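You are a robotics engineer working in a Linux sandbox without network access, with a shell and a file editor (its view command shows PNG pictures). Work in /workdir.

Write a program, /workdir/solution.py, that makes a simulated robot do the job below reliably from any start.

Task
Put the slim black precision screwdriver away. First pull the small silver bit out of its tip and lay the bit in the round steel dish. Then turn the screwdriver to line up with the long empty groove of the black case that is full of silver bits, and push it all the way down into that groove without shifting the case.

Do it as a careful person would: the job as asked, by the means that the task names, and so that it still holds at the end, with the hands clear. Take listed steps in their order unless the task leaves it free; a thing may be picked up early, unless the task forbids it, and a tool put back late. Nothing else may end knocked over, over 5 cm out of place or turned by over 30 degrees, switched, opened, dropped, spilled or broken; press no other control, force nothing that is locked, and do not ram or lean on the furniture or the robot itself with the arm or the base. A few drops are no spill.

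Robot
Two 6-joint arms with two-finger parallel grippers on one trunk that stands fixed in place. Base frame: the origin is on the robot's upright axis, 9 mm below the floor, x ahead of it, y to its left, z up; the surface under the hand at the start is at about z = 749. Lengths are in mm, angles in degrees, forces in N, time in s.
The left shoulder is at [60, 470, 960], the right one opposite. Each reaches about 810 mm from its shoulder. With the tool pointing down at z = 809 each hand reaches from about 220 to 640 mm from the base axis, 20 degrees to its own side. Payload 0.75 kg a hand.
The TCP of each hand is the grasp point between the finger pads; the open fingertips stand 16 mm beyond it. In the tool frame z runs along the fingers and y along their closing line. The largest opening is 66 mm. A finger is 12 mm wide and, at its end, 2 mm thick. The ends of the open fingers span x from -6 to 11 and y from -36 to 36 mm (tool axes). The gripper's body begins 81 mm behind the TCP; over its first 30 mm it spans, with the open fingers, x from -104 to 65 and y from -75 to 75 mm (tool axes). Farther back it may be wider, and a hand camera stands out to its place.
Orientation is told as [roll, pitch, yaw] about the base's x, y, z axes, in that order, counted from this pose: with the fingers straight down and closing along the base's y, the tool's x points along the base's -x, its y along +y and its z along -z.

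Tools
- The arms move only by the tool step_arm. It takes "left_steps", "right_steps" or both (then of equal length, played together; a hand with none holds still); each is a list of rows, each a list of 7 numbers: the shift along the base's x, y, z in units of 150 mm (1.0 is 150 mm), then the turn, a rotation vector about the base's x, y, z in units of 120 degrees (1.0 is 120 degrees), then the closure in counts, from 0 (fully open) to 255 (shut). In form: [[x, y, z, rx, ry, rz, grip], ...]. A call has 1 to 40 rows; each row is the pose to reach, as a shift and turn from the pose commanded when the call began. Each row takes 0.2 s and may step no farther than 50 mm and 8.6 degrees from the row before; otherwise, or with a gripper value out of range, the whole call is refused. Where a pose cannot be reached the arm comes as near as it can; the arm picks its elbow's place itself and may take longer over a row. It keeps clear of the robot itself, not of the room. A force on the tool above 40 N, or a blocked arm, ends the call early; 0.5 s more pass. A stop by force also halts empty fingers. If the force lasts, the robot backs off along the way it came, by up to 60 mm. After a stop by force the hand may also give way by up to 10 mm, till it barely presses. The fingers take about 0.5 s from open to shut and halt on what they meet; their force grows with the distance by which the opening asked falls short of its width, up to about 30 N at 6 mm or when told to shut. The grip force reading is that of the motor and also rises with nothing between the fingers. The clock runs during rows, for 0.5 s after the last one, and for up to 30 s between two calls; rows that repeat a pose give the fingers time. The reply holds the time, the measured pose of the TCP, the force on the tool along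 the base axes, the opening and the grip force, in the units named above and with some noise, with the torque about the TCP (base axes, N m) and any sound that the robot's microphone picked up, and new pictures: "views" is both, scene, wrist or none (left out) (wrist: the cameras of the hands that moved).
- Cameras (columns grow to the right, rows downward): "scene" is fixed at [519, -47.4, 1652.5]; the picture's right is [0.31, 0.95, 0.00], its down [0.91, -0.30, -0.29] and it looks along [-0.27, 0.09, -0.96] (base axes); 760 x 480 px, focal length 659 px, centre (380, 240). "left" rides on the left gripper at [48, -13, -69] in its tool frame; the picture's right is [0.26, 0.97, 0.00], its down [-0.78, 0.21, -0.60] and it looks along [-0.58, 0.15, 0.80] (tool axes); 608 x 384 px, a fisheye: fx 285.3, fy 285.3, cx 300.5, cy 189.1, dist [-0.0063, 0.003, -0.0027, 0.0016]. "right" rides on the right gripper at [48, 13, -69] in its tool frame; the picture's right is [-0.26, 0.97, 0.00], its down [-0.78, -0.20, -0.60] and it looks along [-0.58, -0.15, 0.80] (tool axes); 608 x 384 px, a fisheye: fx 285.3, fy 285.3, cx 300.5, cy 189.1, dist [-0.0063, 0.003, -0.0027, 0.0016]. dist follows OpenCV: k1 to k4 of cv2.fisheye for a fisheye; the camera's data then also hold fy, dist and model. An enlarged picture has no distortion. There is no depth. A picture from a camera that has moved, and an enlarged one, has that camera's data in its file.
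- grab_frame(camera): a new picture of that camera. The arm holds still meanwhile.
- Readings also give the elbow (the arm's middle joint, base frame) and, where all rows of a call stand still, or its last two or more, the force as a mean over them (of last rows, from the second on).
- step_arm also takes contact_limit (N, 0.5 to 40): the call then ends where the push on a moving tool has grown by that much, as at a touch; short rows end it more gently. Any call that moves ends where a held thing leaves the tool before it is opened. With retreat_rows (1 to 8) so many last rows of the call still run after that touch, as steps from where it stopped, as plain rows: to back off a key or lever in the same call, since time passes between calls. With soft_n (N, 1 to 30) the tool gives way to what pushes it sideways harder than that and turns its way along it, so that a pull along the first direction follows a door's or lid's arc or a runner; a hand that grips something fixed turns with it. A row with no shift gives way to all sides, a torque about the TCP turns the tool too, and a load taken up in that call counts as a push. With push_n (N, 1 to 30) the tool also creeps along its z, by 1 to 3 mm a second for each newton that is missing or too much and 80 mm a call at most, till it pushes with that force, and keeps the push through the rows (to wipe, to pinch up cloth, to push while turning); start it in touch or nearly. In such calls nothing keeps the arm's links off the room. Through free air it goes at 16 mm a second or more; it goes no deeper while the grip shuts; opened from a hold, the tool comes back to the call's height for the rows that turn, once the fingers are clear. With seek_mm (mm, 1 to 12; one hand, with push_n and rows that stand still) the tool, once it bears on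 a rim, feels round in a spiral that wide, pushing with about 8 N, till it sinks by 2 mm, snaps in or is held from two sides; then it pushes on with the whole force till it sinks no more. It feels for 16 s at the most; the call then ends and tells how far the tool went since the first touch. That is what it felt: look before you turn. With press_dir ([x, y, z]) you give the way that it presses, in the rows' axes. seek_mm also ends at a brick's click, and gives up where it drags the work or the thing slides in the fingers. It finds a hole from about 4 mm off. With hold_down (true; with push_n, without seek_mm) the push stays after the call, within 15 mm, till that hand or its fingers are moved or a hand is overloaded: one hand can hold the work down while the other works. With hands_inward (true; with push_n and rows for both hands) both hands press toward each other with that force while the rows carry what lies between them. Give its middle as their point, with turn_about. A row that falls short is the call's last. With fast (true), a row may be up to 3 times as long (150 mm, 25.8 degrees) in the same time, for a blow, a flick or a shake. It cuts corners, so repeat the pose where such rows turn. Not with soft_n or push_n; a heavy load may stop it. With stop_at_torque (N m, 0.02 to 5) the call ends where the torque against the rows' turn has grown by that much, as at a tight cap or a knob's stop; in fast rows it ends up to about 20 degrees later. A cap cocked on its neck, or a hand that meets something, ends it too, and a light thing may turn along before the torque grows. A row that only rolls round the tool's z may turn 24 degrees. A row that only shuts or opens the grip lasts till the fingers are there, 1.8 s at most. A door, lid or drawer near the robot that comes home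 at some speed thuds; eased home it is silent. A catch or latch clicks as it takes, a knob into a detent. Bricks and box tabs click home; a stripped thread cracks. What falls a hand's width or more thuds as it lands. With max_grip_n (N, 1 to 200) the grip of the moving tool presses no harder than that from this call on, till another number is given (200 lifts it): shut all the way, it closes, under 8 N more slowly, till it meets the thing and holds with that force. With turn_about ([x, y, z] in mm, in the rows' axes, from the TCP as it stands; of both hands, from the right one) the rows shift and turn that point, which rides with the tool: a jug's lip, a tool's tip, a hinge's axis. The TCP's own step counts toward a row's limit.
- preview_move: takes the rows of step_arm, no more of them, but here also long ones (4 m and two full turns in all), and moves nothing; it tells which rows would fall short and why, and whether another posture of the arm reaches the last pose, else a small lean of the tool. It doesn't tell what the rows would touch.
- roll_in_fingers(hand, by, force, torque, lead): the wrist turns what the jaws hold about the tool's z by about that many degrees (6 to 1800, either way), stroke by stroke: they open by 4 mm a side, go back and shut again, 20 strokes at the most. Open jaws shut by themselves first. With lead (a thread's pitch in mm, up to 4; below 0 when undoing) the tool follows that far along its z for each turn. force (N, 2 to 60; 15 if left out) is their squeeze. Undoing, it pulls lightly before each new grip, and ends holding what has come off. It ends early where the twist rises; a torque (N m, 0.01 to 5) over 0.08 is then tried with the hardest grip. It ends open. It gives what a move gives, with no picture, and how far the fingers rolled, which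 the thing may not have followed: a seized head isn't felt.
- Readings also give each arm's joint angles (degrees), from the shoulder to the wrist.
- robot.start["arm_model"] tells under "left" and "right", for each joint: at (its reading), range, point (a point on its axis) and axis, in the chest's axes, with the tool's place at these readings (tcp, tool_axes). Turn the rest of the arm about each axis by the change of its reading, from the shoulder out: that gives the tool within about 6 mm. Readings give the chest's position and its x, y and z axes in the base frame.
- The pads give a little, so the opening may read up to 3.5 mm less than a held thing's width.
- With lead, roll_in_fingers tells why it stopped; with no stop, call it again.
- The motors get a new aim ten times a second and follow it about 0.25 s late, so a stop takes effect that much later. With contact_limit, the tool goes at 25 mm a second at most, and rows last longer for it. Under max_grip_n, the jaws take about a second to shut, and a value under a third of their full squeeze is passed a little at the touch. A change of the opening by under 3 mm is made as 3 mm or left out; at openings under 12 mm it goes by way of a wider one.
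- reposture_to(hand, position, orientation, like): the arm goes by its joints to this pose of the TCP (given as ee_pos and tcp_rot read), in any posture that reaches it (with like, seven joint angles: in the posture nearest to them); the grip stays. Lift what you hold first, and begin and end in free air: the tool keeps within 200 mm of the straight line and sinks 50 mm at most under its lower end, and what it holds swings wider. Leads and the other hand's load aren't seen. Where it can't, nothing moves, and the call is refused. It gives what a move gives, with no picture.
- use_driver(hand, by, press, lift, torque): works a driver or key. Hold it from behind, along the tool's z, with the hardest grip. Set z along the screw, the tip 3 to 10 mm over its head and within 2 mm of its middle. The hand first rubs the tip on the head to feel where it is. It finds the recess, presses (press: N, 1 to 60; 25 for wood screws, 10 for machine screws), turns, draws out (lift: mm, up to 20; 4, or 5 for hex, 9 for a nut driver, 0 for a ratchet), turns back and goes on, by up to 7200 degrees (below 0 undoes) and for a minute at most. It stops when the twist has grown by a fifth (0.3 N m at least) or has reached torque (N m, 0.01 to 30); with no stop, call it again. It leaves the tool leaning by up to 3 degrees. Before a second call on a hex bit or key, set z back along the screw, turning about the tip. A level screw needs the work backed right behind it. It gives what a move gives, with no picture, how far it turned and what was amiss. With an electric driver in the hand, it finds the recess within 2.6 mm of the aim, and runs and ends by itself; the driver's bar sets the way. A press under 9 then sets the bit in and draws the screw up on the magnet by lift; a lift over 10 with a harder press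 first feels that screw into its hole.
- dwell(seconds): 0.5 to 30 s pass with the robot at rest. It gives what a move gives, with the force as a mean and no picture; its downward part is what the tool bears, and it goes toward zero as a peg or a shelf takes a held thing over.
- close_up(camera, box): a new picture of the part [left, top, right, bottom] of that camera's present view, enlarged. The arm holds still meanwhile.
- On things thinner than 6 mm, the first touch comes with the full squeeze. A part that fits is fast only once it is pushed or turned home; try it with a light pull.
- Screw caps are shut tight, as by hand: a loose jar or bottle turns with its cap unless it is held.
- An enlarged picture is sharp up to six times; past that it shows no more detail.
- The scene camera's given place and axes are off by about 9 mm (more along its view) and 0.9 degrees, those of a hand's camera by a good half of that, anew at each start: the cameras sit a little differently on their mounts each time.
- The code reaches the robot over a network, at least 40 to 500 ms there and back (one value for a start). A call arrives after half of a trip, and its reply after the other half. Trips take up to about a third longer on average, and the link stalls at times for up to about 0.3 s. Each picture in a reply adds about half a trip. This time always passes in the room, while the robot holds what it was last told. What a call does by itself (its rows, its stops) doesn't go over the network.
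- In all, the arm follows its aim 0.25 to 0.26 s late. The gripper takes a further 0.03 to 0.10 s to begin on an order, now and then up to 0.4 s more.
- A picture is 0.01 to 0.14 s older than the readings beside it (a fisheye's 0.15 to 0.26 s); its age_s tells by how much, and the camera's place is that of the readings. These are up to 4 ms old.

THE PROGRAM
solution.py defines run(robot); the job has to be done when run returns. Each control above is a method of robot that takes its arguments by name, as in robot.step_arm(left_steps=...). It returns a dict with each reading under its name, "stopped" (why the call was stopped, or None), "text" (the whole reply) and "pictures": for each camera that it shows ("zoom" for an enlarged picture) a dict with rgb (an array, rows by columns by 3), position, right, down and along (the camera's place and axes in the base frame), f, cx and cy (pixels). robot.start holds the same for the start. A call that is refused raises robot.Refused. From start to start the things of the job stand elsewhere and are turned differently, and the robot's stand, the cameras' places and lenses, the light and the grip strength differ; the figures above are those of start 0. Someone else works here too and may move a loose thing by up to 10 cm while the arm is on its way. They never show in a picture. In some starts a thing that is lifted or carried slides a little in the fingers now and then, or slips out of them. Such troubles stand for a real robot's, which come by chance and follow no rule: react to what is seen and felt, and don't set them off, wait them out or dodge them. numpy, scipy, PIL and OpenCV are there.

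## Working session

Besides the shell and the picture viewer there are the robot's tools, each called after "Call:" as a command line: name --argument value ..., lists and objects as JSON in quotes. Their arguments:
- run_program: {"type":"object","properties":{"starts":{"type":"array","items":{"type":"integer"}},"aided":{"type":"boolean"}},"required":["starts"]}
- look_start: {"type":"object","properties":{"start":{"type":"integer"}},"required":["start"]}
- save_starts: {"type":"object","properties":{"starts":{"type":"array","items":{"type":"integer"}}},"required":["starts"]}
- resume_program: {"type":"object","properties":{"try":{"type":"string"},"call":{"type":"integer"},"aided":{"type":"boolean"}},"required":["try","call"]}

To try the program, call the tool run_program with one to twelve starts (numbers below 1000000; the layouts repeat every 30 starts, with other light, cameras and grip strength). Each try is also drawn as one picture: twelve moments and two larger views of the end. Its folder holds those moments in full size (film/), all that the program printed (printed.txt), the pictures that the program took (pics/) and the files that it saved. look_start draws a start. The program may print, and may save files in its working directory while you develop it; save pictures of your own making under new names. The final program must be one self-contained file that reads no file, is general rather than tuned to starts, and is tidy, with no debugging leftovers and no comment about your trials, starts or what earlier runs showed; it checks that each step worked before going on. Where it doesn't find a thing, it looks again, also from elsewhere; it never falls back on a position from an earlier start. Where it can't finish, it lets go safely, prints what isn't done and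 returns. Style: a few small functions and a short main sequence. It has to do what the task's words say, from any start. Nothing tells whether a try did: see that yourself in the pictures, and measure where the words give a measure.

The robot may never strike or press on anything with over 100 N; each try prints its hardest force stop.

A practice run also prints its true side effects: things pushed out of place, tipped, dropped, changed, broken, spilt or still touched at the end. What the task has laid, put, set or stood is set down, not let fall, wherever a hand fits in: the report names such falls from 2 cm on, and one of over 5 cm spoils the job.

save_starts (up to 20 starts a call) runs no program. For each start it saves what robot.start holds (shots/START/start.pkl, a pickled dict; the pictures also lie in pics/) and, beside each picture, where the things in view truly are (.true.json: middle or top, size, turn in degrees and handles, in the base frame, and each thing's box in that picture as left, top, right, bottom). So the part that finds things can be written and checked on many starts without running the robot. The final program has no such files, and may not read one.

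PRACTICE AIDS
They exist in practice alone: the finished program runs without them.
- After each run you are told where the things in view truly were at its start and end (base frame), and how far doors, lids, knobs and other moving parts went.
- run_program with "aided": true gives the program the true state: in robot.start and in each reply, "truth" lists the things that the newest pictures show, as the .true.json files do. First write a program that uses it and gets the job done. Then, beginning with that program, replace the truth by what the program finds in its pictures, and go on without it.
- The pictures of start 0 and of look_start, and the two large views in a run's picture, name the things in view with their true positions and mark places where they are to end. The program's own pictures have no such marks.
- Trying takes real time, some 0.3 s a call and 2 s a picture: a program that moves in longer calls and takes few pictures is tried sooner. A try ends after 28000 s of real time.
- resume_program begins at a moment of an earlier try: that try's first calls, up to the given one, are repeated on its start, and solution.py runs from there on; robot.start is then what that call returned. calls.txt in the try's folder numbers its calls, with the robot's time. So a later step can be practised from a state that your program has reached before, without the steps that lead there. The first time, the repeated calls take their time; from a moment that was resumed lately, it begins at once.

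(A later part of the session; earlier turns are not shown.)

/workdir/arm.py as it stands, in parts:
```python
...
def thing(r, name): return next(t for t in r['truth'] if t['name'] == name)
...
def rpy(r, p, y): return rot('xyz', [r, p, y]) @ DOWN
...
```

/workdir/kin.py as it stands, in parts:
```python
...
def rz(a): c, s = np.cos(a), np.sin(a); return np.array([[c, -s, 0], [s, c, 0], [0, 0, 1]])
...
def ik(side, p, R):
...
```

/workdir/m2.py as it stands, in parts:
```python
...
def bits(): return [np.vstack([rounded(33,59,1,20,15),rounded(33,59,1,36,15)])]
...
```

```bash
cd /workdir; cat > an3.py <<'E'
import pickle,numpy as np
L=[e for e in pickle.load(open('runs/008_start3/log.pkl','rb')) if e['tag']=='mv' and e['side']=='left']
for a,e in zip(L[18:56],L[19:57]):
    print(' | '.join('%2d w%5.2f c%5.2f m%5.2f L%5.2f'%(e['way'][j],e['qt'][j]-e['q0'][j],e['cmd'][j]-a['cmd'][j],e['q'][j]-e['q0'][j],e['cmd'][j]-e['q'][j]) for j in (0,1,2,4)))
E
python3 an3.py
```

```text
 1 w 1.11 c 1.11 m 1.09 L-0.44 | -1 w-0.82 c-0.84 m-0.79 L-0.93 |  1 w 1.27 c 1.57 m 0.98 L 0.04 | -1 w-0.91 c-1.14 m-0.84 L 0.28
 0 w 0.02 c 0.00 m 0.01 L-0.45 |  0 w-0.03 c 0.00 m 0.02 L-0.95 |  1 w 0.30 c 0.30 m 0.22 L 0.12 |  0 w-0.06 c 0.00 m-0.08 L 0.36
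 1 w 0.15 c 0.16 m 0.09 L-0.38 | -1 w-0.07 c-0.05 m-0.09 L-0.91 |  1 w 1.06 c 1.06 m 1.27 L-0.09 | -1 w-0.62 c-0.70 m-0.87 L 0.52
 1 w 0.06 c 0.06 m 0.20 L-0.52 |  0 w 0.03 c 0.00 m 0.04 L-0.95 | -1 w-0.21 c-1.18 m-0.30 L-0.97 |  1 w 0.25 c 0.73 m 0.03 L 1.22
-1 w-0.44 c-0.66 m-0.49 L-0.69 |  1 w 0.28 c 2.47 m 0.49 L 1.03 | -1 w-1.15 c-1.15 m-1.23 L-0.89 |  1 w 0.95 c 0.86 m 1.21 L 0.87
 1 w 0.05 c 0.24 m-0.05 L-0.40 | -1 w-0.20 c-2.25 m-0.11 L-1.11 |  1 w 0.08 c 1.00 m 0.08 L 0.04 | -1 w-0.26 c-0.67 m-0.15 L 0.35
 1 w 0.10 c 0.06 m 0.16 L-0.50 | -1 w-0.10 c-0.10 m 0.02 L-1.23 |  0 w 0.00 c 0.00 m-0.08 L 0.11 |  0 w-0.11 c 0.00 m-0.04 L 0.39
-1 w-0.06 c-0.25 m-0.03 L-0.73 | -1 w-0.12 c-0.14 m-0.22 L-1.15 |  1 w 0.08 c 0.00 m 0.04 L 0.08 |  0 w-0.07 c 0.00 m 0.01 L 0.38
-1 w-0.80 c-0.79 m-0.89 L-0.63 |  0 w-0.02 c 0.00 m 0.03 L-1.17 |  1 w 0.13 c 0.15 m-0.08 L 0.30 |  1 w 0.43 c 0.87 m 1.04 L 0.21
 1 w 0.09 c 0.25 m 0.01 L-0.39 |  0 w-0.05 c 0.00 m 0.00 L-1.17 |  1 w 0.21 c 0.14 m-0.01 L 0.45 | -1 w-0.61 c-0.78 m-0.70 L 0.13
 1 w 0.08 c 0.05 m 0.01 L-0.35 |  0 w-0.05 c 0.00 m-0.07 L-1.10 |  1 w 0.21 c 0.14 m 0.26 L 0.33 |  0 w 0.08 c 0.00 m-0.22 L 0.35
 1 w 0.07 c 0.04 m 0.10 L-0.42 |  0 w 0.03 c 0.00 m-0.10 L-1.00 |  0 w-0.05 c 0.00 m 0.06 L 0.28 |  1 w 0.31 c 0.23 m 0.18 L 0.40
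 1 w 0.24 c 0.24 m 0.15 L-0.32 |  1 w 0.77 c 2.72 m 0.67 L 1.05 | -1 w-1.66 c-2.53 m-1.70 L-0.55 |  1 w 0.48 c 0.48 m 0.25 L 0.63
 1 w 0.09 c 0.09 m 0.22 L-0.45 |  1 w 0.10 c 0.10 m 0.04 L 1.11 |  0 w 0.04 c 0.00 m-0.03 L-0.53 |  1 w 0.23 c 0.23 m-0.01 L 0.86
-1 w-0.13 c-0.31 m-0.12 L-0.64 |  1 w 0.06 c 0.12 m 0.26 L 0.97 |  0 w 0.07 c 0.00 m-0.10 L-0.43 |  1 w 0.23 c 0.12 m 0.44 L 0.54
 0 w-0.01 c 0.00 m-0.07 L-0.57 | -1 w-0.20 c-2.34 m-0.28 L-1.09 |  1 w 0.17 c 0.95 m 0.18 L 0.34 | -1 w-0.21 c-0.42 m-0.16 L 0.29
 1 w 0.07 c 0.18 m-0.01 L-0.38 |  1 w 0.09 c 2.18 m 0.18 L 0.92 |  0 w-0.01 c 0.00 m 0.19 L 0.15 |  0 w-0.04 c 0.00 m-0.04 L 0.33
 1 w 0.08 c 0.05 m 0.03 L-0.35 | -1 w-0.09 c-2.14 m-0.25 L-0.98 | -1 w-0.20 c-0.91 m-0.43 L-0.33 |  0 w-0.01 c 0.00 m 0.09 L 0.23
-1 w-0.06 c-0.35 m-0.27 L-0.44 |  1 w 0.16 c 2.13 m 0.10 L 1.06 |  1 w 1.02 c 1.81 m 0.69 L 0.79 | -1 w-0.49 c-0.43 m-0.13 L-0.07
 1 w 0.20 c 0.39 m 0.16 L-0.21 |  0 w 0.06 c 0.00 m 0.00 L 1.05 |  1 w 0.33 c 0.33 m 0.69 L 0.42 | -1 w-0.36 c-0.36 m-0.40 L-0.03
 1 w 0.04 c 0.04 m 0.10 L-0.27 |  0 w 0.06 c 0.00 m-0.03 L 1.09 | -1 w-0.36 c-1.31 m-0.35 L-0.54 |  0 w 0.04 c 0.00 m-0.09 L 0.06
 1 w 0.56 c 0.56 m 0.69 L-0.40 | -1 w-0.71 c-2.75 m-0.61 L-1.05 |  1 w 0.78 c 1.74 m 0.80 L 0.39 | -1 w-0.26 c-0.35 m-0.40 L 0.11
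-1 w-0.13 c-0.34 m-0.10 L-0.64 | -1 w-0.11 c-0.11 m-0.17 L-0.99 |  0 w-0.02 c 0.00 m 0.10 L 0.29 |  1 w 0.13 c 0.37 m-0.09 L 0.56
-1 w-0.08 c-0.08 m-0.09 L-0.64 |  1 w 0.09 c 2.15 m-0.03 L 1.19 |  1 w 0.09 c 0.19 m 0.49 L-0.00 |  0 w 0.11 c 0.00 m-0.00 L 0.57
 0 w 0.00 c 0.00 m 0.02 L-0.66 |  1 w 0.13 c 0.15 m 0.19 L 1.15 | -1 w-0.40 c-1.34 m-0.41 L-0.94 |  0 w 0.11 c 0.00 m 0.00 L 0.56
-1 w-0.53 c-0.51 m-0.60 L-0.56 |  1 w 0.17 c 0.17 m 0.22 L 1.10 | -1 w-0.79 c-0.79 m-0.85 L-0.88 |  1 w 0.77 c 0.55 m 0.53 L 0.58
 1 w 0.07 c 0.30 m 0.09 L-0.35 |  0 w-0.05 c 0.00 m 0.03 L 1.07 |  0 w 0.06 c 0.00 m-0.32 L-0.56 |  1 w 0.24 c 0.24 m 0.30 L 0.53
 0 w-0.01 c 0.00 m 0.06 L-0.41 | -1 w-0.07 c-2.15 m-0.03 L-1.04 |  1 w 0.37 c 1.00 m 0.17 L 0.27 |  0 w-0.06 c 0.00 m-0.01 L 0.54
-1 w-0.07 c-0.23 m-0.10 L-0.55 |  0 w-0.05 c 0.00 m 0.01 L-1.06 |  1 w 0.21 c 0.21 m 0.21 L 0.26 |  0 w-0.05 c 0.00 m 0.03 L 0.51
 1 w 0.42 c 0.63 m 0.39 L-0.31 | -1 w-0.52 c-0.46 m-0.32 L-1.19 |  1 w 0.54 c 0.54 m 0.38 L 0.41 | -1 w-0.38 c-0.72 m-0.42 L 0.21
 0 w 0.03 c 0.00 m 0.16 L-0.47 | -1 w-0.20 c-0.20 m-0.22 L-1.17 |  1 w 0.15 c 0.15 m 0.16 L 0.40 |  0 w 0.04 c 0.00 m-0.14 L 0.35
-1 w-0.13 c-0.19 m-0.01 L-0.65 |  0 w 0.02 c 0.00 m-0.04 L-1.13 |  0 w-0.01 c 0.00 m 0.19 L 0.22 |  1 w 0.18 c 0.38 m 0.03 L 0.69
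-1 w-0.12 c-0.07 m-0.13 L-0.59 |  1 w 0.07 c 2.22 m 0.17 L 0.92 | -1 w-0.20 c-1.05 m-0.14 L-0.70 |  1 w 0.14 c 0.09 m 0.23 L 0.55
 0 w 0.01 c 0.00 m-0.09 L-0.51 | -1 w-0.10 c-2.25 m-0.07 L-1.25 |  0 w-0.06 c 0.00 m-0.24 L-0.46 |  0 w-0.08 c 0.00 m 0.03 L 0.52
 1 w 0.10 c 0.26 m 0.00 L-0.25 |  0 w-0.03 c 0.00 m-0.14 L-1.11 |  1 w 0.18 c 1.01 m 0.37 L 0.19 |  0 w-0.11 c 0.00 m 0.04 L 0.48
-1 w-0.10 c-0.45 m-0.17 L-0.53 |  1 w 0.93 c 2.95 m 0.83 L 1.00 | -1 w-2.23 c-3.21 m-2.43 L-0.59 |  1 w 0.69 c 0.77 m 0.84 L 0.40
 1 w 0.06 c 0.32 m 0.25 L-0.46 |  1 w 0.10 c 0.10 m 0.16 L 0.94 |  1 w 0.20 c 1.08 m 0.20 L 0.29 | -1 w-0.15 c-0.48 m-0.53 L 0.45
-1 w-0.19 c-0.34 m-0.08 L-0.72 | -1 w-0.06 c-2.27 m-0.30 L-1.03 |  0 w 0.00 c 0.00 m 0.06 L 0.23 |  1 w 0.38 c 0.53 m 0.57 L 0.42
```

```bash
cd /workdir; cat > p1.py <<'E'
from kin import *
Z=np.array([0,0,1.])
for yaw in (60,75,90):
  u=rz(np.radians(yaw))[:,0]
  for b in ([280,0],[330,50],[380,80],[430,60],[330,130]):
    b=np.array(b+[812.])
    RL=rpy(0,48,yaw); RR=rpy(0,-25,yaw)
    ql=ik('left',b-14*RL[:,2],RL); qr=ik('right',b-70*u-12*RR[:,2],RR)
    print(yaw,b,'L',ql.round(),'R',qr.round() if qr is not None else None)
for d in ([267,247],[420,387],[531,288],[477,118],[447,133]):
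    for p in (0,20):
        R=rpy(0,p,80); print(d,p,ik('left',np.array(d+[760.]),R).round(),ik('left',np.array(d+[880.]),R).round())
E
python3 p1.py
```

```text
60 [280.   0. 812.] L [48. 37. 96. 65. 51. 62.] R [ 67.  19. 118. -10.  18.  15.]
60 [330.  50. 812.] L [39. 38. 96. 61. 57. 59.] R [ 64.  28. 101.  -3.  25.   6.]
60 [380.  80. 812.] L [32. 41. 89. 56. 63. 59.] R [60. 36. 87.  0. 32. -0.]
60 [430.  60. 812.] L [31. 50. 71. 53. 69. 67.] R [ 53.  38.  84.   5.  34. -10.]
60 [330. 130. 812.] L [ 30.  32. 108.  60.  59.  49.] R [68. 40. 80. -5. 36. 11.]
75 [280.   0. 812.] L [ 50.  33. 106.  79.  38.  61.] R [ 61.  20. 117.  18.  20. -30.]
75 [330.  50. 812.] L [ 41.  33. 106.  73.  44.  58.] R [ 58.  29. 100.  15.  28. -29.]
75 [380.  80. 812.] L [ 33.  35. 100.  67.  50.  60.] R [ 55.  37.  85.  15.  35. -30.]
75 [430.  60. 812.] L [32. 43. 85. 61. 54. 68.] R [ 49.  40.  80.  17.  39. -38.]
75 [330. 130. 812.] L [ 31.  27. 118.  73.  48.  48.] R [ 63.  40.  79.   9.  37. -18.]
90 [280.   0. 812.] L [ 55.  29. 113. 100.  26.  54.] R [ 55.  22. 113.  31.  28. -61.]
90 [330.  50. 812.] L [ 44.  28. 115.  91.  32.  54.] R [ 53.  32.  95.  26.  36. -56.]
90 [380.  80. 812.] L [ 36.  31. 110.  82.  38.  57.] R [ 51.  41.  78.  23.  44. -53.]
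90 [430.  60. 812.] L [34. 37. 96. 72. 40. 68.] R [ 45.  44.  71.  23.  49. -58.]
90 [330. 130. 812.] L [ 34.  23. 126.  91.  38.  43.] R [ 58.  43.  74.  19.  43. -43.]
[267, 247] 0 [ 47.  20. 131.  -0.  29. 127.] [ 47.   1. 126.  -0.  53. 127.]
[267, 247] 20 [ 35.  19. 139.  54.  23.  65.] [ 35.  -4. 134.  27.  44.  97.]
[420, 387] 0 [ 13.  27. 116.  -0.  37.  93.] [ 13.  11. 112.  -0.  57.  93.]
[420, 387] 20 [  2.  29. 115.  30.  42.  59.] [  2.  13. 112.  23.  60.  70.]
[531, 288] 0 [ 21.  46.  78.  -0.  56. 101.] [ 21.  35.  73.  -0.  72. 101.]
[531, 288] 20 [13. 45. 81. 25. 55. 79.] [13. 34. 77. 21. 69. 86.]
[477, 118] 0 [ 40.  53.  63.  -0.  64. 120.] [ 40.  44.  57.  -0.  79. 120.]
[477, 118] 20 [34. 49. 75. 24. 51. 99.] [ 34.  37.  71.  20.  65. 106.]
[447, 133] 0 [ 41.  47.  76.  -0.  58. 121.] [ 41.  36.  70.  -0.  73. 121.]
[447, 133] 20 [34. 43. 86. 26. 45. 96.] [ 34.  31.  82.  21.  60. 104.]
```

```bash
cd /workdir; cat > part1.py <<'E'
"""Puts the precision screwdriver away: its bit into the steel dish, itself into the case's groove.

The right hand holds the screwdriver and the left hand takes the bit. The joints' readings are some
millimetres and degrees off, so each hand finds its own fingertips and its target in its own camera
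and closes the gap between them. Lengths are in mm, angles in degrees, poses are 4 x 4 matrices.
"""
from collections import namedtuple

import cv2
import numpy as np
from numpy.linalg import inv, norm
from scipy.ndimage import gaussian_filter1d, map_coordinates
from scipy.spatial.transform import Rotation


class Trouble(Exception):
    """A step did not work."""


# ---------------------------------------------------------------- geometry

UP = np.array([0., 0., 1.])
DOWN = np.diag([-1., 1., -1.])      # tool axes with the fingers straight down


def rot(axes, angles):
    return Rotation.from_euler(axes, angles, degrees=True).as_matrix()


def pose(R=np.eye(3), p=(0, 0, 0)):
    T = np.eye(4)
    T[:3, :3], T[:3, 3] = R, p
    return T


def shift(x=0., y=0., z=0.):
    return pose(p=(x, y, z))


def moved(T, by):
    return shift(*by) @ T


def apply(T, points):
    return np.asarray(points, float) @ T[:3, :3].T + T[:3, 3]


def turned(vector):
    return Rotation.from_rotvec(vector, degrees=True).as_matrix()


def turn_between(A, B):
    return Rotation.from_matrix(B[:3, :3] @ A[:3, :3].T).as_rotvec(degrees=True)


def heading(T):
    return np.degrees(np.arctan2(T[1, 0], T[0, 0]))


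def upright(T):
    """The same place and x axis, rolled so that y is level."""
    slope = -np.degrees(np.arcsin(T[2, 0]))
    return pose(rot('ZY', [heading(T), slope]), T[:3, 3])


def pitched(angle):
    """Tool axes pointing down and, by this angle, away from the side of the hand's camera."""
    return pose(rot('y', -angle) @ DOWN)


# ---------------------------------------------------------------- shapes, each a list of convex pieces

def lathe(profile):
    a = np.linspace(0, 2 * np.pi, 20, endpoint=False)
    rings = [np.c_[np.full(20, x), r * np.cos(a), r * np.sin(a)] for x, r in profile]
    return [np.vstack(pair) for pair in zip(rings, rings[1:])]


def slab(half_x, half_y, radius, heights, x=0.):
    a = np.linspace(0, np.pi / 2, 8)
    corner = np.c_[half_x - radius + radius * np.cos(a), half_y - radius + radius * np.sin(a)]
    rim = np.vstack([corner * s for s in ((1, 1), (-1, 1), (-1, -1), (1, -1))]) + (x, 0)
    return [np.vstack([np.c_[rim, np.full(32, z)] for z in heights])]


def fingers(gap, sections):
    """Both fingers, from the middle between their tips; a section is (z, x from, x to, thickness)."""
    return [np.array([(x, side * (gap / 2 + y), z) for z, x0, x1, t in sections
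                      for x in (x0, x1) for y in (0, t)]) for side in (-1, 1)]


def placed(T, pieces):
    return [apply(T, piece) for piece in pieces]


FINGER_END = [(0, -5, 5, 1.5), (-30, -8.8, 11.5, 14.2)]
FINGER_ROOT = [(-28, -18, 12, 20), (-46, -18, 12, 20)]
WHOLE_FINGER = [(0, -5, 5, 1.5), (-70, -16, 23, 40)]

# Screwdriver: x runs along it from its middle to the socket. Case: x runs from the groove to the bits.
SOCKET, BIT_OUT, BIT_LENGTH, DRIVER_RADIUS = 54., 12., 20., 6.
GROOVE_X, CASE_HEIGHT, DISH_HEIGHT, DISH_RADIUS = -35.5, 20., 29., 51.
GROOVE = slab(8.2, 60, 5, [CASE_HEIGHT], GROOVE_X)

Thing = namedtuple('Thing', 'name shape half_size turns origin seen_at')
DRIVER = Thing('screwdriver', lathe([(-52.6, 6.5), (-42, 6.5), (-29, 5.6), (-20, 5.6), (-19, 5.85), (27, 5.85),
                                     (34.5, 3.6), (SOCKET, 3.6)]), (52, 4), range(0, 180, 5), 6., 6.)
CASE = Thing('case', slab(53, 65, 7, [0, CASE_HEIGHT]), (53, 65), range(0, 180, 6), 0., 12.)
DISH = Thing('dish', slab(DISH_RADIUS, DISH_RADIUS, DISH_RADIUS, [DISH_HEIGHT]), (50, 50), [0], 0., 22.)


# ---------------------------------------------------------------- pictures

class View:
    """A picture with its camera. `hidden` marks what the hand itself covers."""

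    def __init__(self, picture):
        self.rgb = picture['rgb'].astype(np.float32)
        self.f, self.centre = picture['f'], np.array([picture['cx'], picture['cy']]) - .5
        axes = np.array([picture['right'], picture['down'], picture['along']]).T
        self.pose = pose(Rotation.from_matrix(axes).as_matrix(), picture['position'])
        self.fisheye = picture.get('model') == 'fisheye'
        self.light = cv2.GaussianBlur(self.rgb[..., 0] - .25 * self.rgb[..., 2], (0, 0), .8)
        self.hidden = np.zeros(self.light.shape, np.uint8)
        if self.fisheye:
            rows, columns = np.indices(self.light.shape)
            self.hidden[np.hypot(columns - self.centre[0], rows - self.centre[1]) > self.f] = 1

    def project(self, points):
        q = apply(inv(self.pose), points)
        if self.fisheye:
            r = norm(q[..., :2], axis=-1, keepdims=True) + 1e-9
            return q[..., :2] / r * np.arctan2(r, q[..., 2:]) * self.f + self.centre
        return q[..., :2] / np.maximum(q[..., 2:], 1) * self.f + self.centre

    def cover(self, pieces, grow=0):
        mask = np.zeros(self.light.shape, np.uint8)
        for piece in pieces:
            corners = np.clip(self.project(piece), -5e3, 5e3).round().astype(np.int32)
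            cv2.fillConvexPoly(mask, cv2.convexHull(corners), 1)
        return cv2.dilate(mask, np.ones((2 * grow + 1, 2 * grow + 1), np.uint8))

    def sample(self, points):
        """The colours at a grid of points, and whether each point is in plain sight."""
        u, v = np.moveaxis(self.project(points).astype(np.float32), -1, 0)
        hidden = cv2.remap(self.hidden, u, v, cv2.INTER_NEAREST, borderValue=1)
        return cv2.remap(self.rgb, u, v, cv2.INTER_LINEAR), hidden == 0


def outline(view, T, pieces, hidden):
    """Visible points on a shape's outline, in its own frame, with their outward normals in the picture."""
    points, normals = [], []
    for piece in pieces:
        uv = view.project(apply(T, piece))
        depth = apply(inv(view.pose) @ T, piece)[:, 2]
        a = cv2.convexHull(uv.astype(np.float32), returnPoints=False)[:, 0]
        b = np.roll(a, -1)
        lengths = norm(uv[b] - uv[a], axis=1) + 1e-9
        ends = np.cumsum(lengths)
        at = np.arange(2, ends[-1], max(4, ends[-1] / 800))
        k = np.searchsorted(ends, at)
        a, b, t = a[k], b[k], 1 - (ends[k] - at) / lengths[k]
        t = t * depth[a] / (t * depth[a] + (1 - t) * depth[b])
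        points.append(piece[a] + t[:, None] * (piece[b] - piece[a]))
        normals.append((uv[b] - uv[a])[:, ::-1] * (1, -1) / lengths[k, None])
    points, normals = np.vstack(points), np.vstack(normals)
    u, v = (view.project(apply(T, points)) + 2.5 * normals).round().astype(int).T
    keep = (u > 4) & (v > 4) & (u < hidden.shape[1] - 5) & (v < hidden.shape[0] - 5)
    keep[keep] = (hidden | view.cover(placed(T, pieces)))[v[keep], u[keep]] == 0
    return points[keep], normals[keep]


def find_edges(image, uv, normals, reach):
    """For each point the clearest step from dark to light along its normal, and that step's contrast."""
    steps = np.arange(-reach - 3, reach + 3.01, .5)
    at = uv[:, None] + steps[:, None] * normals[:, None]
    lines = map_coordinates(image, [at[..., 1], at[..., 0]], order=1, mode='nearest')
    rise = 2 * gaussian_filter1d(lines, 1.5, order=1, mode='nearest')
    level = np.maximum(np.roll(lines, 5, axis=1), 0) + 15
    score = rise / np.sqrt(level) * np.exp(-.5 * (steps / (1.2 * reach)) ** 2)
    rows, k = np.arange(len(uv)), score[:, 6:-6].argmax(1) + 6
    k += rise[rows[:, None], k[:, None] + np.arange(-2, 3)].argmax(1) - 2
    before, peak, after = (rise[rows, k + i] for i in (-1, 0, 1))
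    fine = np.clip((after - before) / (2 * np.maximum(2 * peak - before - after, 1e-6)), -1, 1)
    return uv + (steps[k] + .5 * fine)[:, None] * normals, peak / level[rows, k]


def fit(view, guess, parts, doubt, reach):
    """Moves a pose till the outlines of its parts lie on the picture's edges.

    A part is (pieces, image, least contrast, own pieces that hide it). `doubt` is how far the guess
    may be off along and about its axes, `reach` how far in the picture. Returns the pose and, for
    each part, the share of its outline that lies on an edge.
    """
    def at(x):
        return guess @ pose(turned(x[3:]), x[:3])

    def misses(x):
        return ((view.project(apply(at(x), points)) - edges) * normals).sum(1)

    x, stiffness = np.zeros(6), np.diag(1 / np.square(doubt))
    for reach in [*np.geomspace(max(reach, 4), 4, 2 + int(reach > 10) * 4), 3, 3]:
        found = []
        for number, (pieces, image, least, blockers) in enumerate(parts):
            points, normals = outline(view, at(x), pieces, view.hidden | view.cover(placed(at(x), blockers), 2))
            if len(points) < 15:
                return guess, np.zeros(len(parts))
            edges, contrast = find_edges(image, view.project(apply(at(x), points)), normals, round(reach))
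            found.append((points, normals, edges, contrast > least, np.full(len(points), number)))
        points, normals, edges, clear, part = map(np.concatenate, zip(*found))
        for _ in range(5):
            miss = misses(x)
            slopes = np.array([(misses(x + .01 * step) - miss) / .01 for step in np.eye(6)])
            scale = max(.8, reach / 4)
            weights = clear / (1 + (miss / scale) ** 2) / (2.5 * scale) ** 2
            x -= np.linalg.solve(slopes * weights @ slopes.T + stiffness, slopes @ (weights * miss) + stiffness @ x)
    good = clear & (abs(misses(x)) < 1.6)
    return at(x), np.array([good[part == number].mean() for number in range(len(parts))])


def without_glints(view, T, size):
    """The picture's lightness without bright specks smaller than `size` mm at the pose's distance."""
    pixels = int(np.clip(size * view.f / norm(T[:3, 3] - view.pose[:3, 3]), 2, 14)) | 1
    return cv2.morphologyEx(view.light, cv2.MORPH_OPEN, np.ones((pixels, pixels), np.uint8))


def greyness(rgb):
    return 1 - (rgb[..., 0] - rgb[..., 2]) / (rgb[..., 0] + rgb[..., 2] + 30)


def fit_thing(view, thing, guess, doubt, reach):
    """The thing's pose in a close picture and how well it fits there, from 0 to 1."""
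    if thing is DRIVER:
        T, shares = fit(view, guess, [(thing.shape, without_glints(view, guess, 1.5), .04, [])], doubt, reach)
        return upright(T), shares[0]
    if thing is DISH:
        colour = cv2.GaussianBlur(200 * (1 - greyness(view.rgb)), (0, 0), 1.5)
        T, shares = fit(view, guess, [(thing.shape, colour, .02, [])], doubt, reach)
        return T, shares[0]
    box = (thing.shape, without_glints(view, guess, 5), .04, [])
    groove = (GROOVE, cv2.GaussianBlur(view.rgb.mean(2), (0, 0), 1.2), .012, [])
    T = fit(view, guess, [box], np.minimum(doubt, (99, 99, 99, 1, 1, 99)), reach)[0]
    T, shares = fit(view, T, [box, groove], doubt, 6)
    return T, shares.prod() ** .5


# ---------------------------------------------------------------- the table from above

CELL = 1.5
PLAN_X, PLAN_Y = np.meshgrid(np.arange(160, 700, CELL), np.arange(-420, 560, CELL), indexing='ij')


def plan(view, z):
    """The picture laid flat at a height: its colours, what is in sight, and its lightness against the wood."""
    rgb, seen = view.sample(np.dstack([PLAN_X, PLAN_Y, np.full_like(PLAN_X, z)]))
    light = rgb[..., 0] - .25 * rgb[..., 2]
    wood = seen & (greyness(rgb) < .82) & (light > 50)
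    return rgb, seen, light / (np.median(light[wood]) if wood.any() else 255)


def stencil(thing, angle):
    """A filter that averages over the thing's plan, less the average over a band around it."""
    n = int((norm(thing.half_size) + 20) / CELL)
    x, y = np.tensordot(rot('z', -angle)[:2, :2], CELL * np.mgrid[-n:n + 1, -n:n + 1], 1)
    out = np.maximum(abs(x) - thing.half_size[0], abs(y) - thing.half_size[1])
    if thing is DISH:
        out = np.hypot(x, y) - thing.half_size[0] + 2
    inside, band = out < (0 if thing is DRIVER else -6), (out > 7) & (out < 16)
    return (inside / inside.sum() - band / band.sum()).astype(np.float32)


def candidates(view, thing, table, count=3):
    """Rough poses where the picture looks most like the thing, the likeliest first."""
    rgb, seen, light = plan(view, table + thing.seen_at)
    if thing is DISH:
        wood = np.median(greyness(rgb)[seen & (light > .7)]) if (seen & (light > .7)).any() else .5
        like = np.clip((greyness(rgb) - wood) / (.93 - wood), 0, 1) * np.clip(light * 4 - .6, 0, 1)
    else:
        like = np.clip((.62 - light) / .3, 0, 1)
    like = np.where(seen, like, .4).astype(np.float32)
    scores = np.array([cv2.filter2D(like, -1, stencil(thing, angle)) for angle in thing.turns])
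    best, found = scores.max(0) * seen, []
    while len(found) < count and best.max() > .35:
        i, j = np.unravel_index(best.argmax(), best.shape)
        place = (PLAN_X[i, j], PLAN_Y[i, j], table + thing.origin)
        found.append((best[i, j], pose(rot('z', thing.turns[scores[:, i, j].argmax()]), place)))
        best[np.hypot(PLAN_X - place[0], PLAN_Y - place[1]) < 60] = 0
    return found
E
cat > t1.py <<'E'
from part1 import *
import pickle,json,time
for s in range(40):
    d=pickle.load(open(f'shots/{s}/start.pkl','rb')); v=View(d['pictures']['scene'])
    T={t['name']:t for c in ('scene','left','right') for t in json.load(open(f'shots/{s}/pics/000_{c}.true.json'))['things']}
    g=T['bit case groove']; C=np.array(g['top'])+35.5*rot('z',g['yaw']-180)[:,0]
    o=[];t0=time.time()
    for th,c in ((DRIVER,T['precision screwdriver']['centre']),(CASE,C),(DISH,T['steel parts dish']['centre'])):
        o.append(' '.join('%.2f(%d)'%(sc,norm(P[:2,3]-c[:2])) for sc,P in candidates(v,th,740)))
    print(s,' | '.join(o), '' if s else time.time()-t0)
E
python3 t1.py
```

```text
0 0.67(446) 0.66(107) 0.63(220) | 1.00(16) 0.74(216) 0.60(618) | 0.63(10) 0.60(295) 0.47(152) 0.8463268280029297
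1 0.85(532) 0.65(112) 0.63(174) | 0.98(21) 0.61(600) 0.53(313) | 0.91(9) 0.53(263) 0.50(266) 
2 0.73(279) 0.66(114) 0.66(228) | 0.99(1) 0.68(199) 0.63(651) | 0.86(13) 0.49(229) 0.43(128) 
3 0.72(481) 0.65(107) 0.61(143) | 0.78(13) 0.69(603) 0.62(306) | 0.91(2) 0.57(285) 0.51(434) 
4 0.80(520) 0.79(454) 0.74(318) | 0.97(44) 0.64(201) 0.58(311) | 0.75(295) 0.73(36) 0.43(650) 
5 0.68(328) 0.67(240) 0.66(4) | 0.97(8) 0.64(555) 0.60(610) | 0.88(4) 0.45(193) 0.41(459) 
6 0.66(101) 0.57(218) 0.57(298) | 0.97(14) 0.78(267) 0.63(375) | 0.61(13) 0.47(227) 0.47(258) 
7 0.78(277) 0.73(220) 0.66(228) | 0.99(2) 0.60(184) 0.60(284) | 0.67(5) 0.47(235) 0.44(215) 
8 0.66(109) 0.64(195) 0.63(225) | 0.96(5) 0.66(530) 0.64(631) | 0.93(6) 0.58(232) 0.49(412) 
9 0.66(99) 0.64(215) 0.57(8) | 0.99(11) 0.62(271) 0.56(250) | 0.86(9) 0.75(233) 0.53(177) 
10 0.64(106) 0.57(220) 0.57(163) | 0.98(15) 0.81(298) 0.63(322) | 0.77(20) 0.51(485) 0.41(253) 
11 0.80(256) 0.77(445) 0.65(208) | 0.99(14) 0.70(345) 0.59(301) | 0.55(17) 0.49(659) 0.46(227) 
12 0.76(292) 0.75(233) 0.69(22) | 1.00(23) 0.67(217) 0.65(229) | 0.90(23) 0.45(116) 0.44(372) 
13 0.77(264) 0.74(203) 0.65(102) | 1.00(16) 0.70(260) 0.64(274) | 0.80(20) 0.46(519) 0.40(319) 
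14 0.65(222) 0.65(108) 0.62(276) | 1.00(2) 0.69(305) 0.65(265) | 0.79(3) 0.51(332) 0.38(599) 
15 0.75(248) 0.71(192) 0.66(207) | 1.00(26) 0.56(254) 0.52(237) | 0.80(22) 0.62(625) 0.55(433) 
16 0.91(601) 0.90(332) 0.87(304) | 0.98(35) 0.56(484) 0.52(600) | 0.87(32) 0.70(262) 0.38(774) 
17 0.79(411) 0.76(476) 0.75(490) | 0.99(4) 0.85(291) 0.65(230) | 0.71(10) 0.59(301) 0.51(139) 
18 0.66(108) 0.65(2) 0.64(343) | 0.99(4) 0.51(300) 0.44(307) | 0.94(1) 0.62(378) 0.60(505) 
19 0.75(16) 0.59(321) 0.54(188) | 0.66(519) 0.64(233) 0.60(26) | 0.83(15) 0.57(436) 0.48(316) 
20 0.73(6) 0.66(110) 0.64(337) | 0.83(6) 0.58(279) 0.53(81) | 0.81(4) 0.65(255) 0.57(148) 
21 0.64(106) 0.62(10) 0.60(282) | 0.92(6) 0.66(291) 0.64(262) | 0.49(374) 0.41(507) 0.37(289) 
22 0.64(208) 0.64(21) 0.63(158) | 0.97(22) 0.66(689) 0.61(632) | 0.80(24) 0.53(547) 0.46(529) 
23 0.72(265) 0.71(207) 0.66(228) | 1.00(15) 0.63(218) 0.62(196) | 0.64(14) 0.52(464) 0.52(137) 
24 0.65(114) 0.63(228) 0.63(468) | 0.99(10) 0.79(245) 0.66(272) | 0.70(3) 0.55(363) 0.45(304) 
25 0.76(272) 0.73(212) 0.67(8) | 1.00(5) 0.62(299) 0.61(271) | 0.85(10) 0.50(166) 0.47(197) 
26 0.75(249) 0.71(194) 0.66(214) | 1.00(17) 0.60(275) 0.57(209) | 0.69(19) 0.50(220) 0.46(653) 
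27 0.73(274) 0.65(219) 0.64(97) | 0.99(15) 0.63(292) 0.63(652) | 0.83(12) 0.48(208) 0.46(521) 
28 0.79(288) 0.76(25) 0.74(234) | 1.00(19) 0.67(650) 0.62(256) | 0.89(26) 0.60(139) 0.52(246) 
29 0.68(347) 0.63(257) 0.63(141) | 0.99(37) 0.74(184) 0.62(248) | 0.56(26) 0.45(452) 0.45(333) 
30 0.65(109) 0.62(307) 0.57(149) | 0.85(10) 0.57(79) 0.54(368) | 0.82(16) 0.72(143) 0.70(370) 
31 0.76(288) 0.73(229) 0.66(119) | 1.00(11) 0.83(294) 0.60(265) | 0.75(4) 0.46(380) 0.45(214) 
32 0.73(515) 0.66(121) 0.56(181) | 0.90(25) 0.64(307) 0.62(242) | 0.80(18) 0.63(212) 0.48(738) 
33 0.66(103) 0.58(216) 0.57(157) | 0.99(10) 0.79(483) 0.61(140) | 0.85(7) 0.68(352) 0.58(410) 
34 0.72(22) 0.64(95) 0.61(216) | 0.98(17) 0.66(677) 0.65(231) | 0.84(25) 0.60(250) 0.59(625) 
35 0.66(109) 0.59(166) 0.56(165) | 0.89(8) 0.65(337) 0.60(417) | 0.67(10) 0.51(296) 0.48(192) 
36 0.77(287) 0.73(227) 0.65(234) | 1.00(9) 0.62(237) 0.57(257) | 0.89(9) 0.45(141) 0.42(216) 
37 0.78(265) 0.71(209) 0.66(105) | 1.00(10) 0.59(235) 0.58(273) | 0.78(5) 0.48(508) 0.43(190) 
38 0.65(30) 0.64(91) 0.64(247) | 0.98(29) 0.64(218) 0.61(224) | 0.83(31) 0.51(510) 0.47(285) 
39 0.68(218) 0.66(99) 0.65(212) | 0.99(16) 0.80(298) 0.57(270) | 0.91(18) 0.67(233) 0.48(213) 
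```

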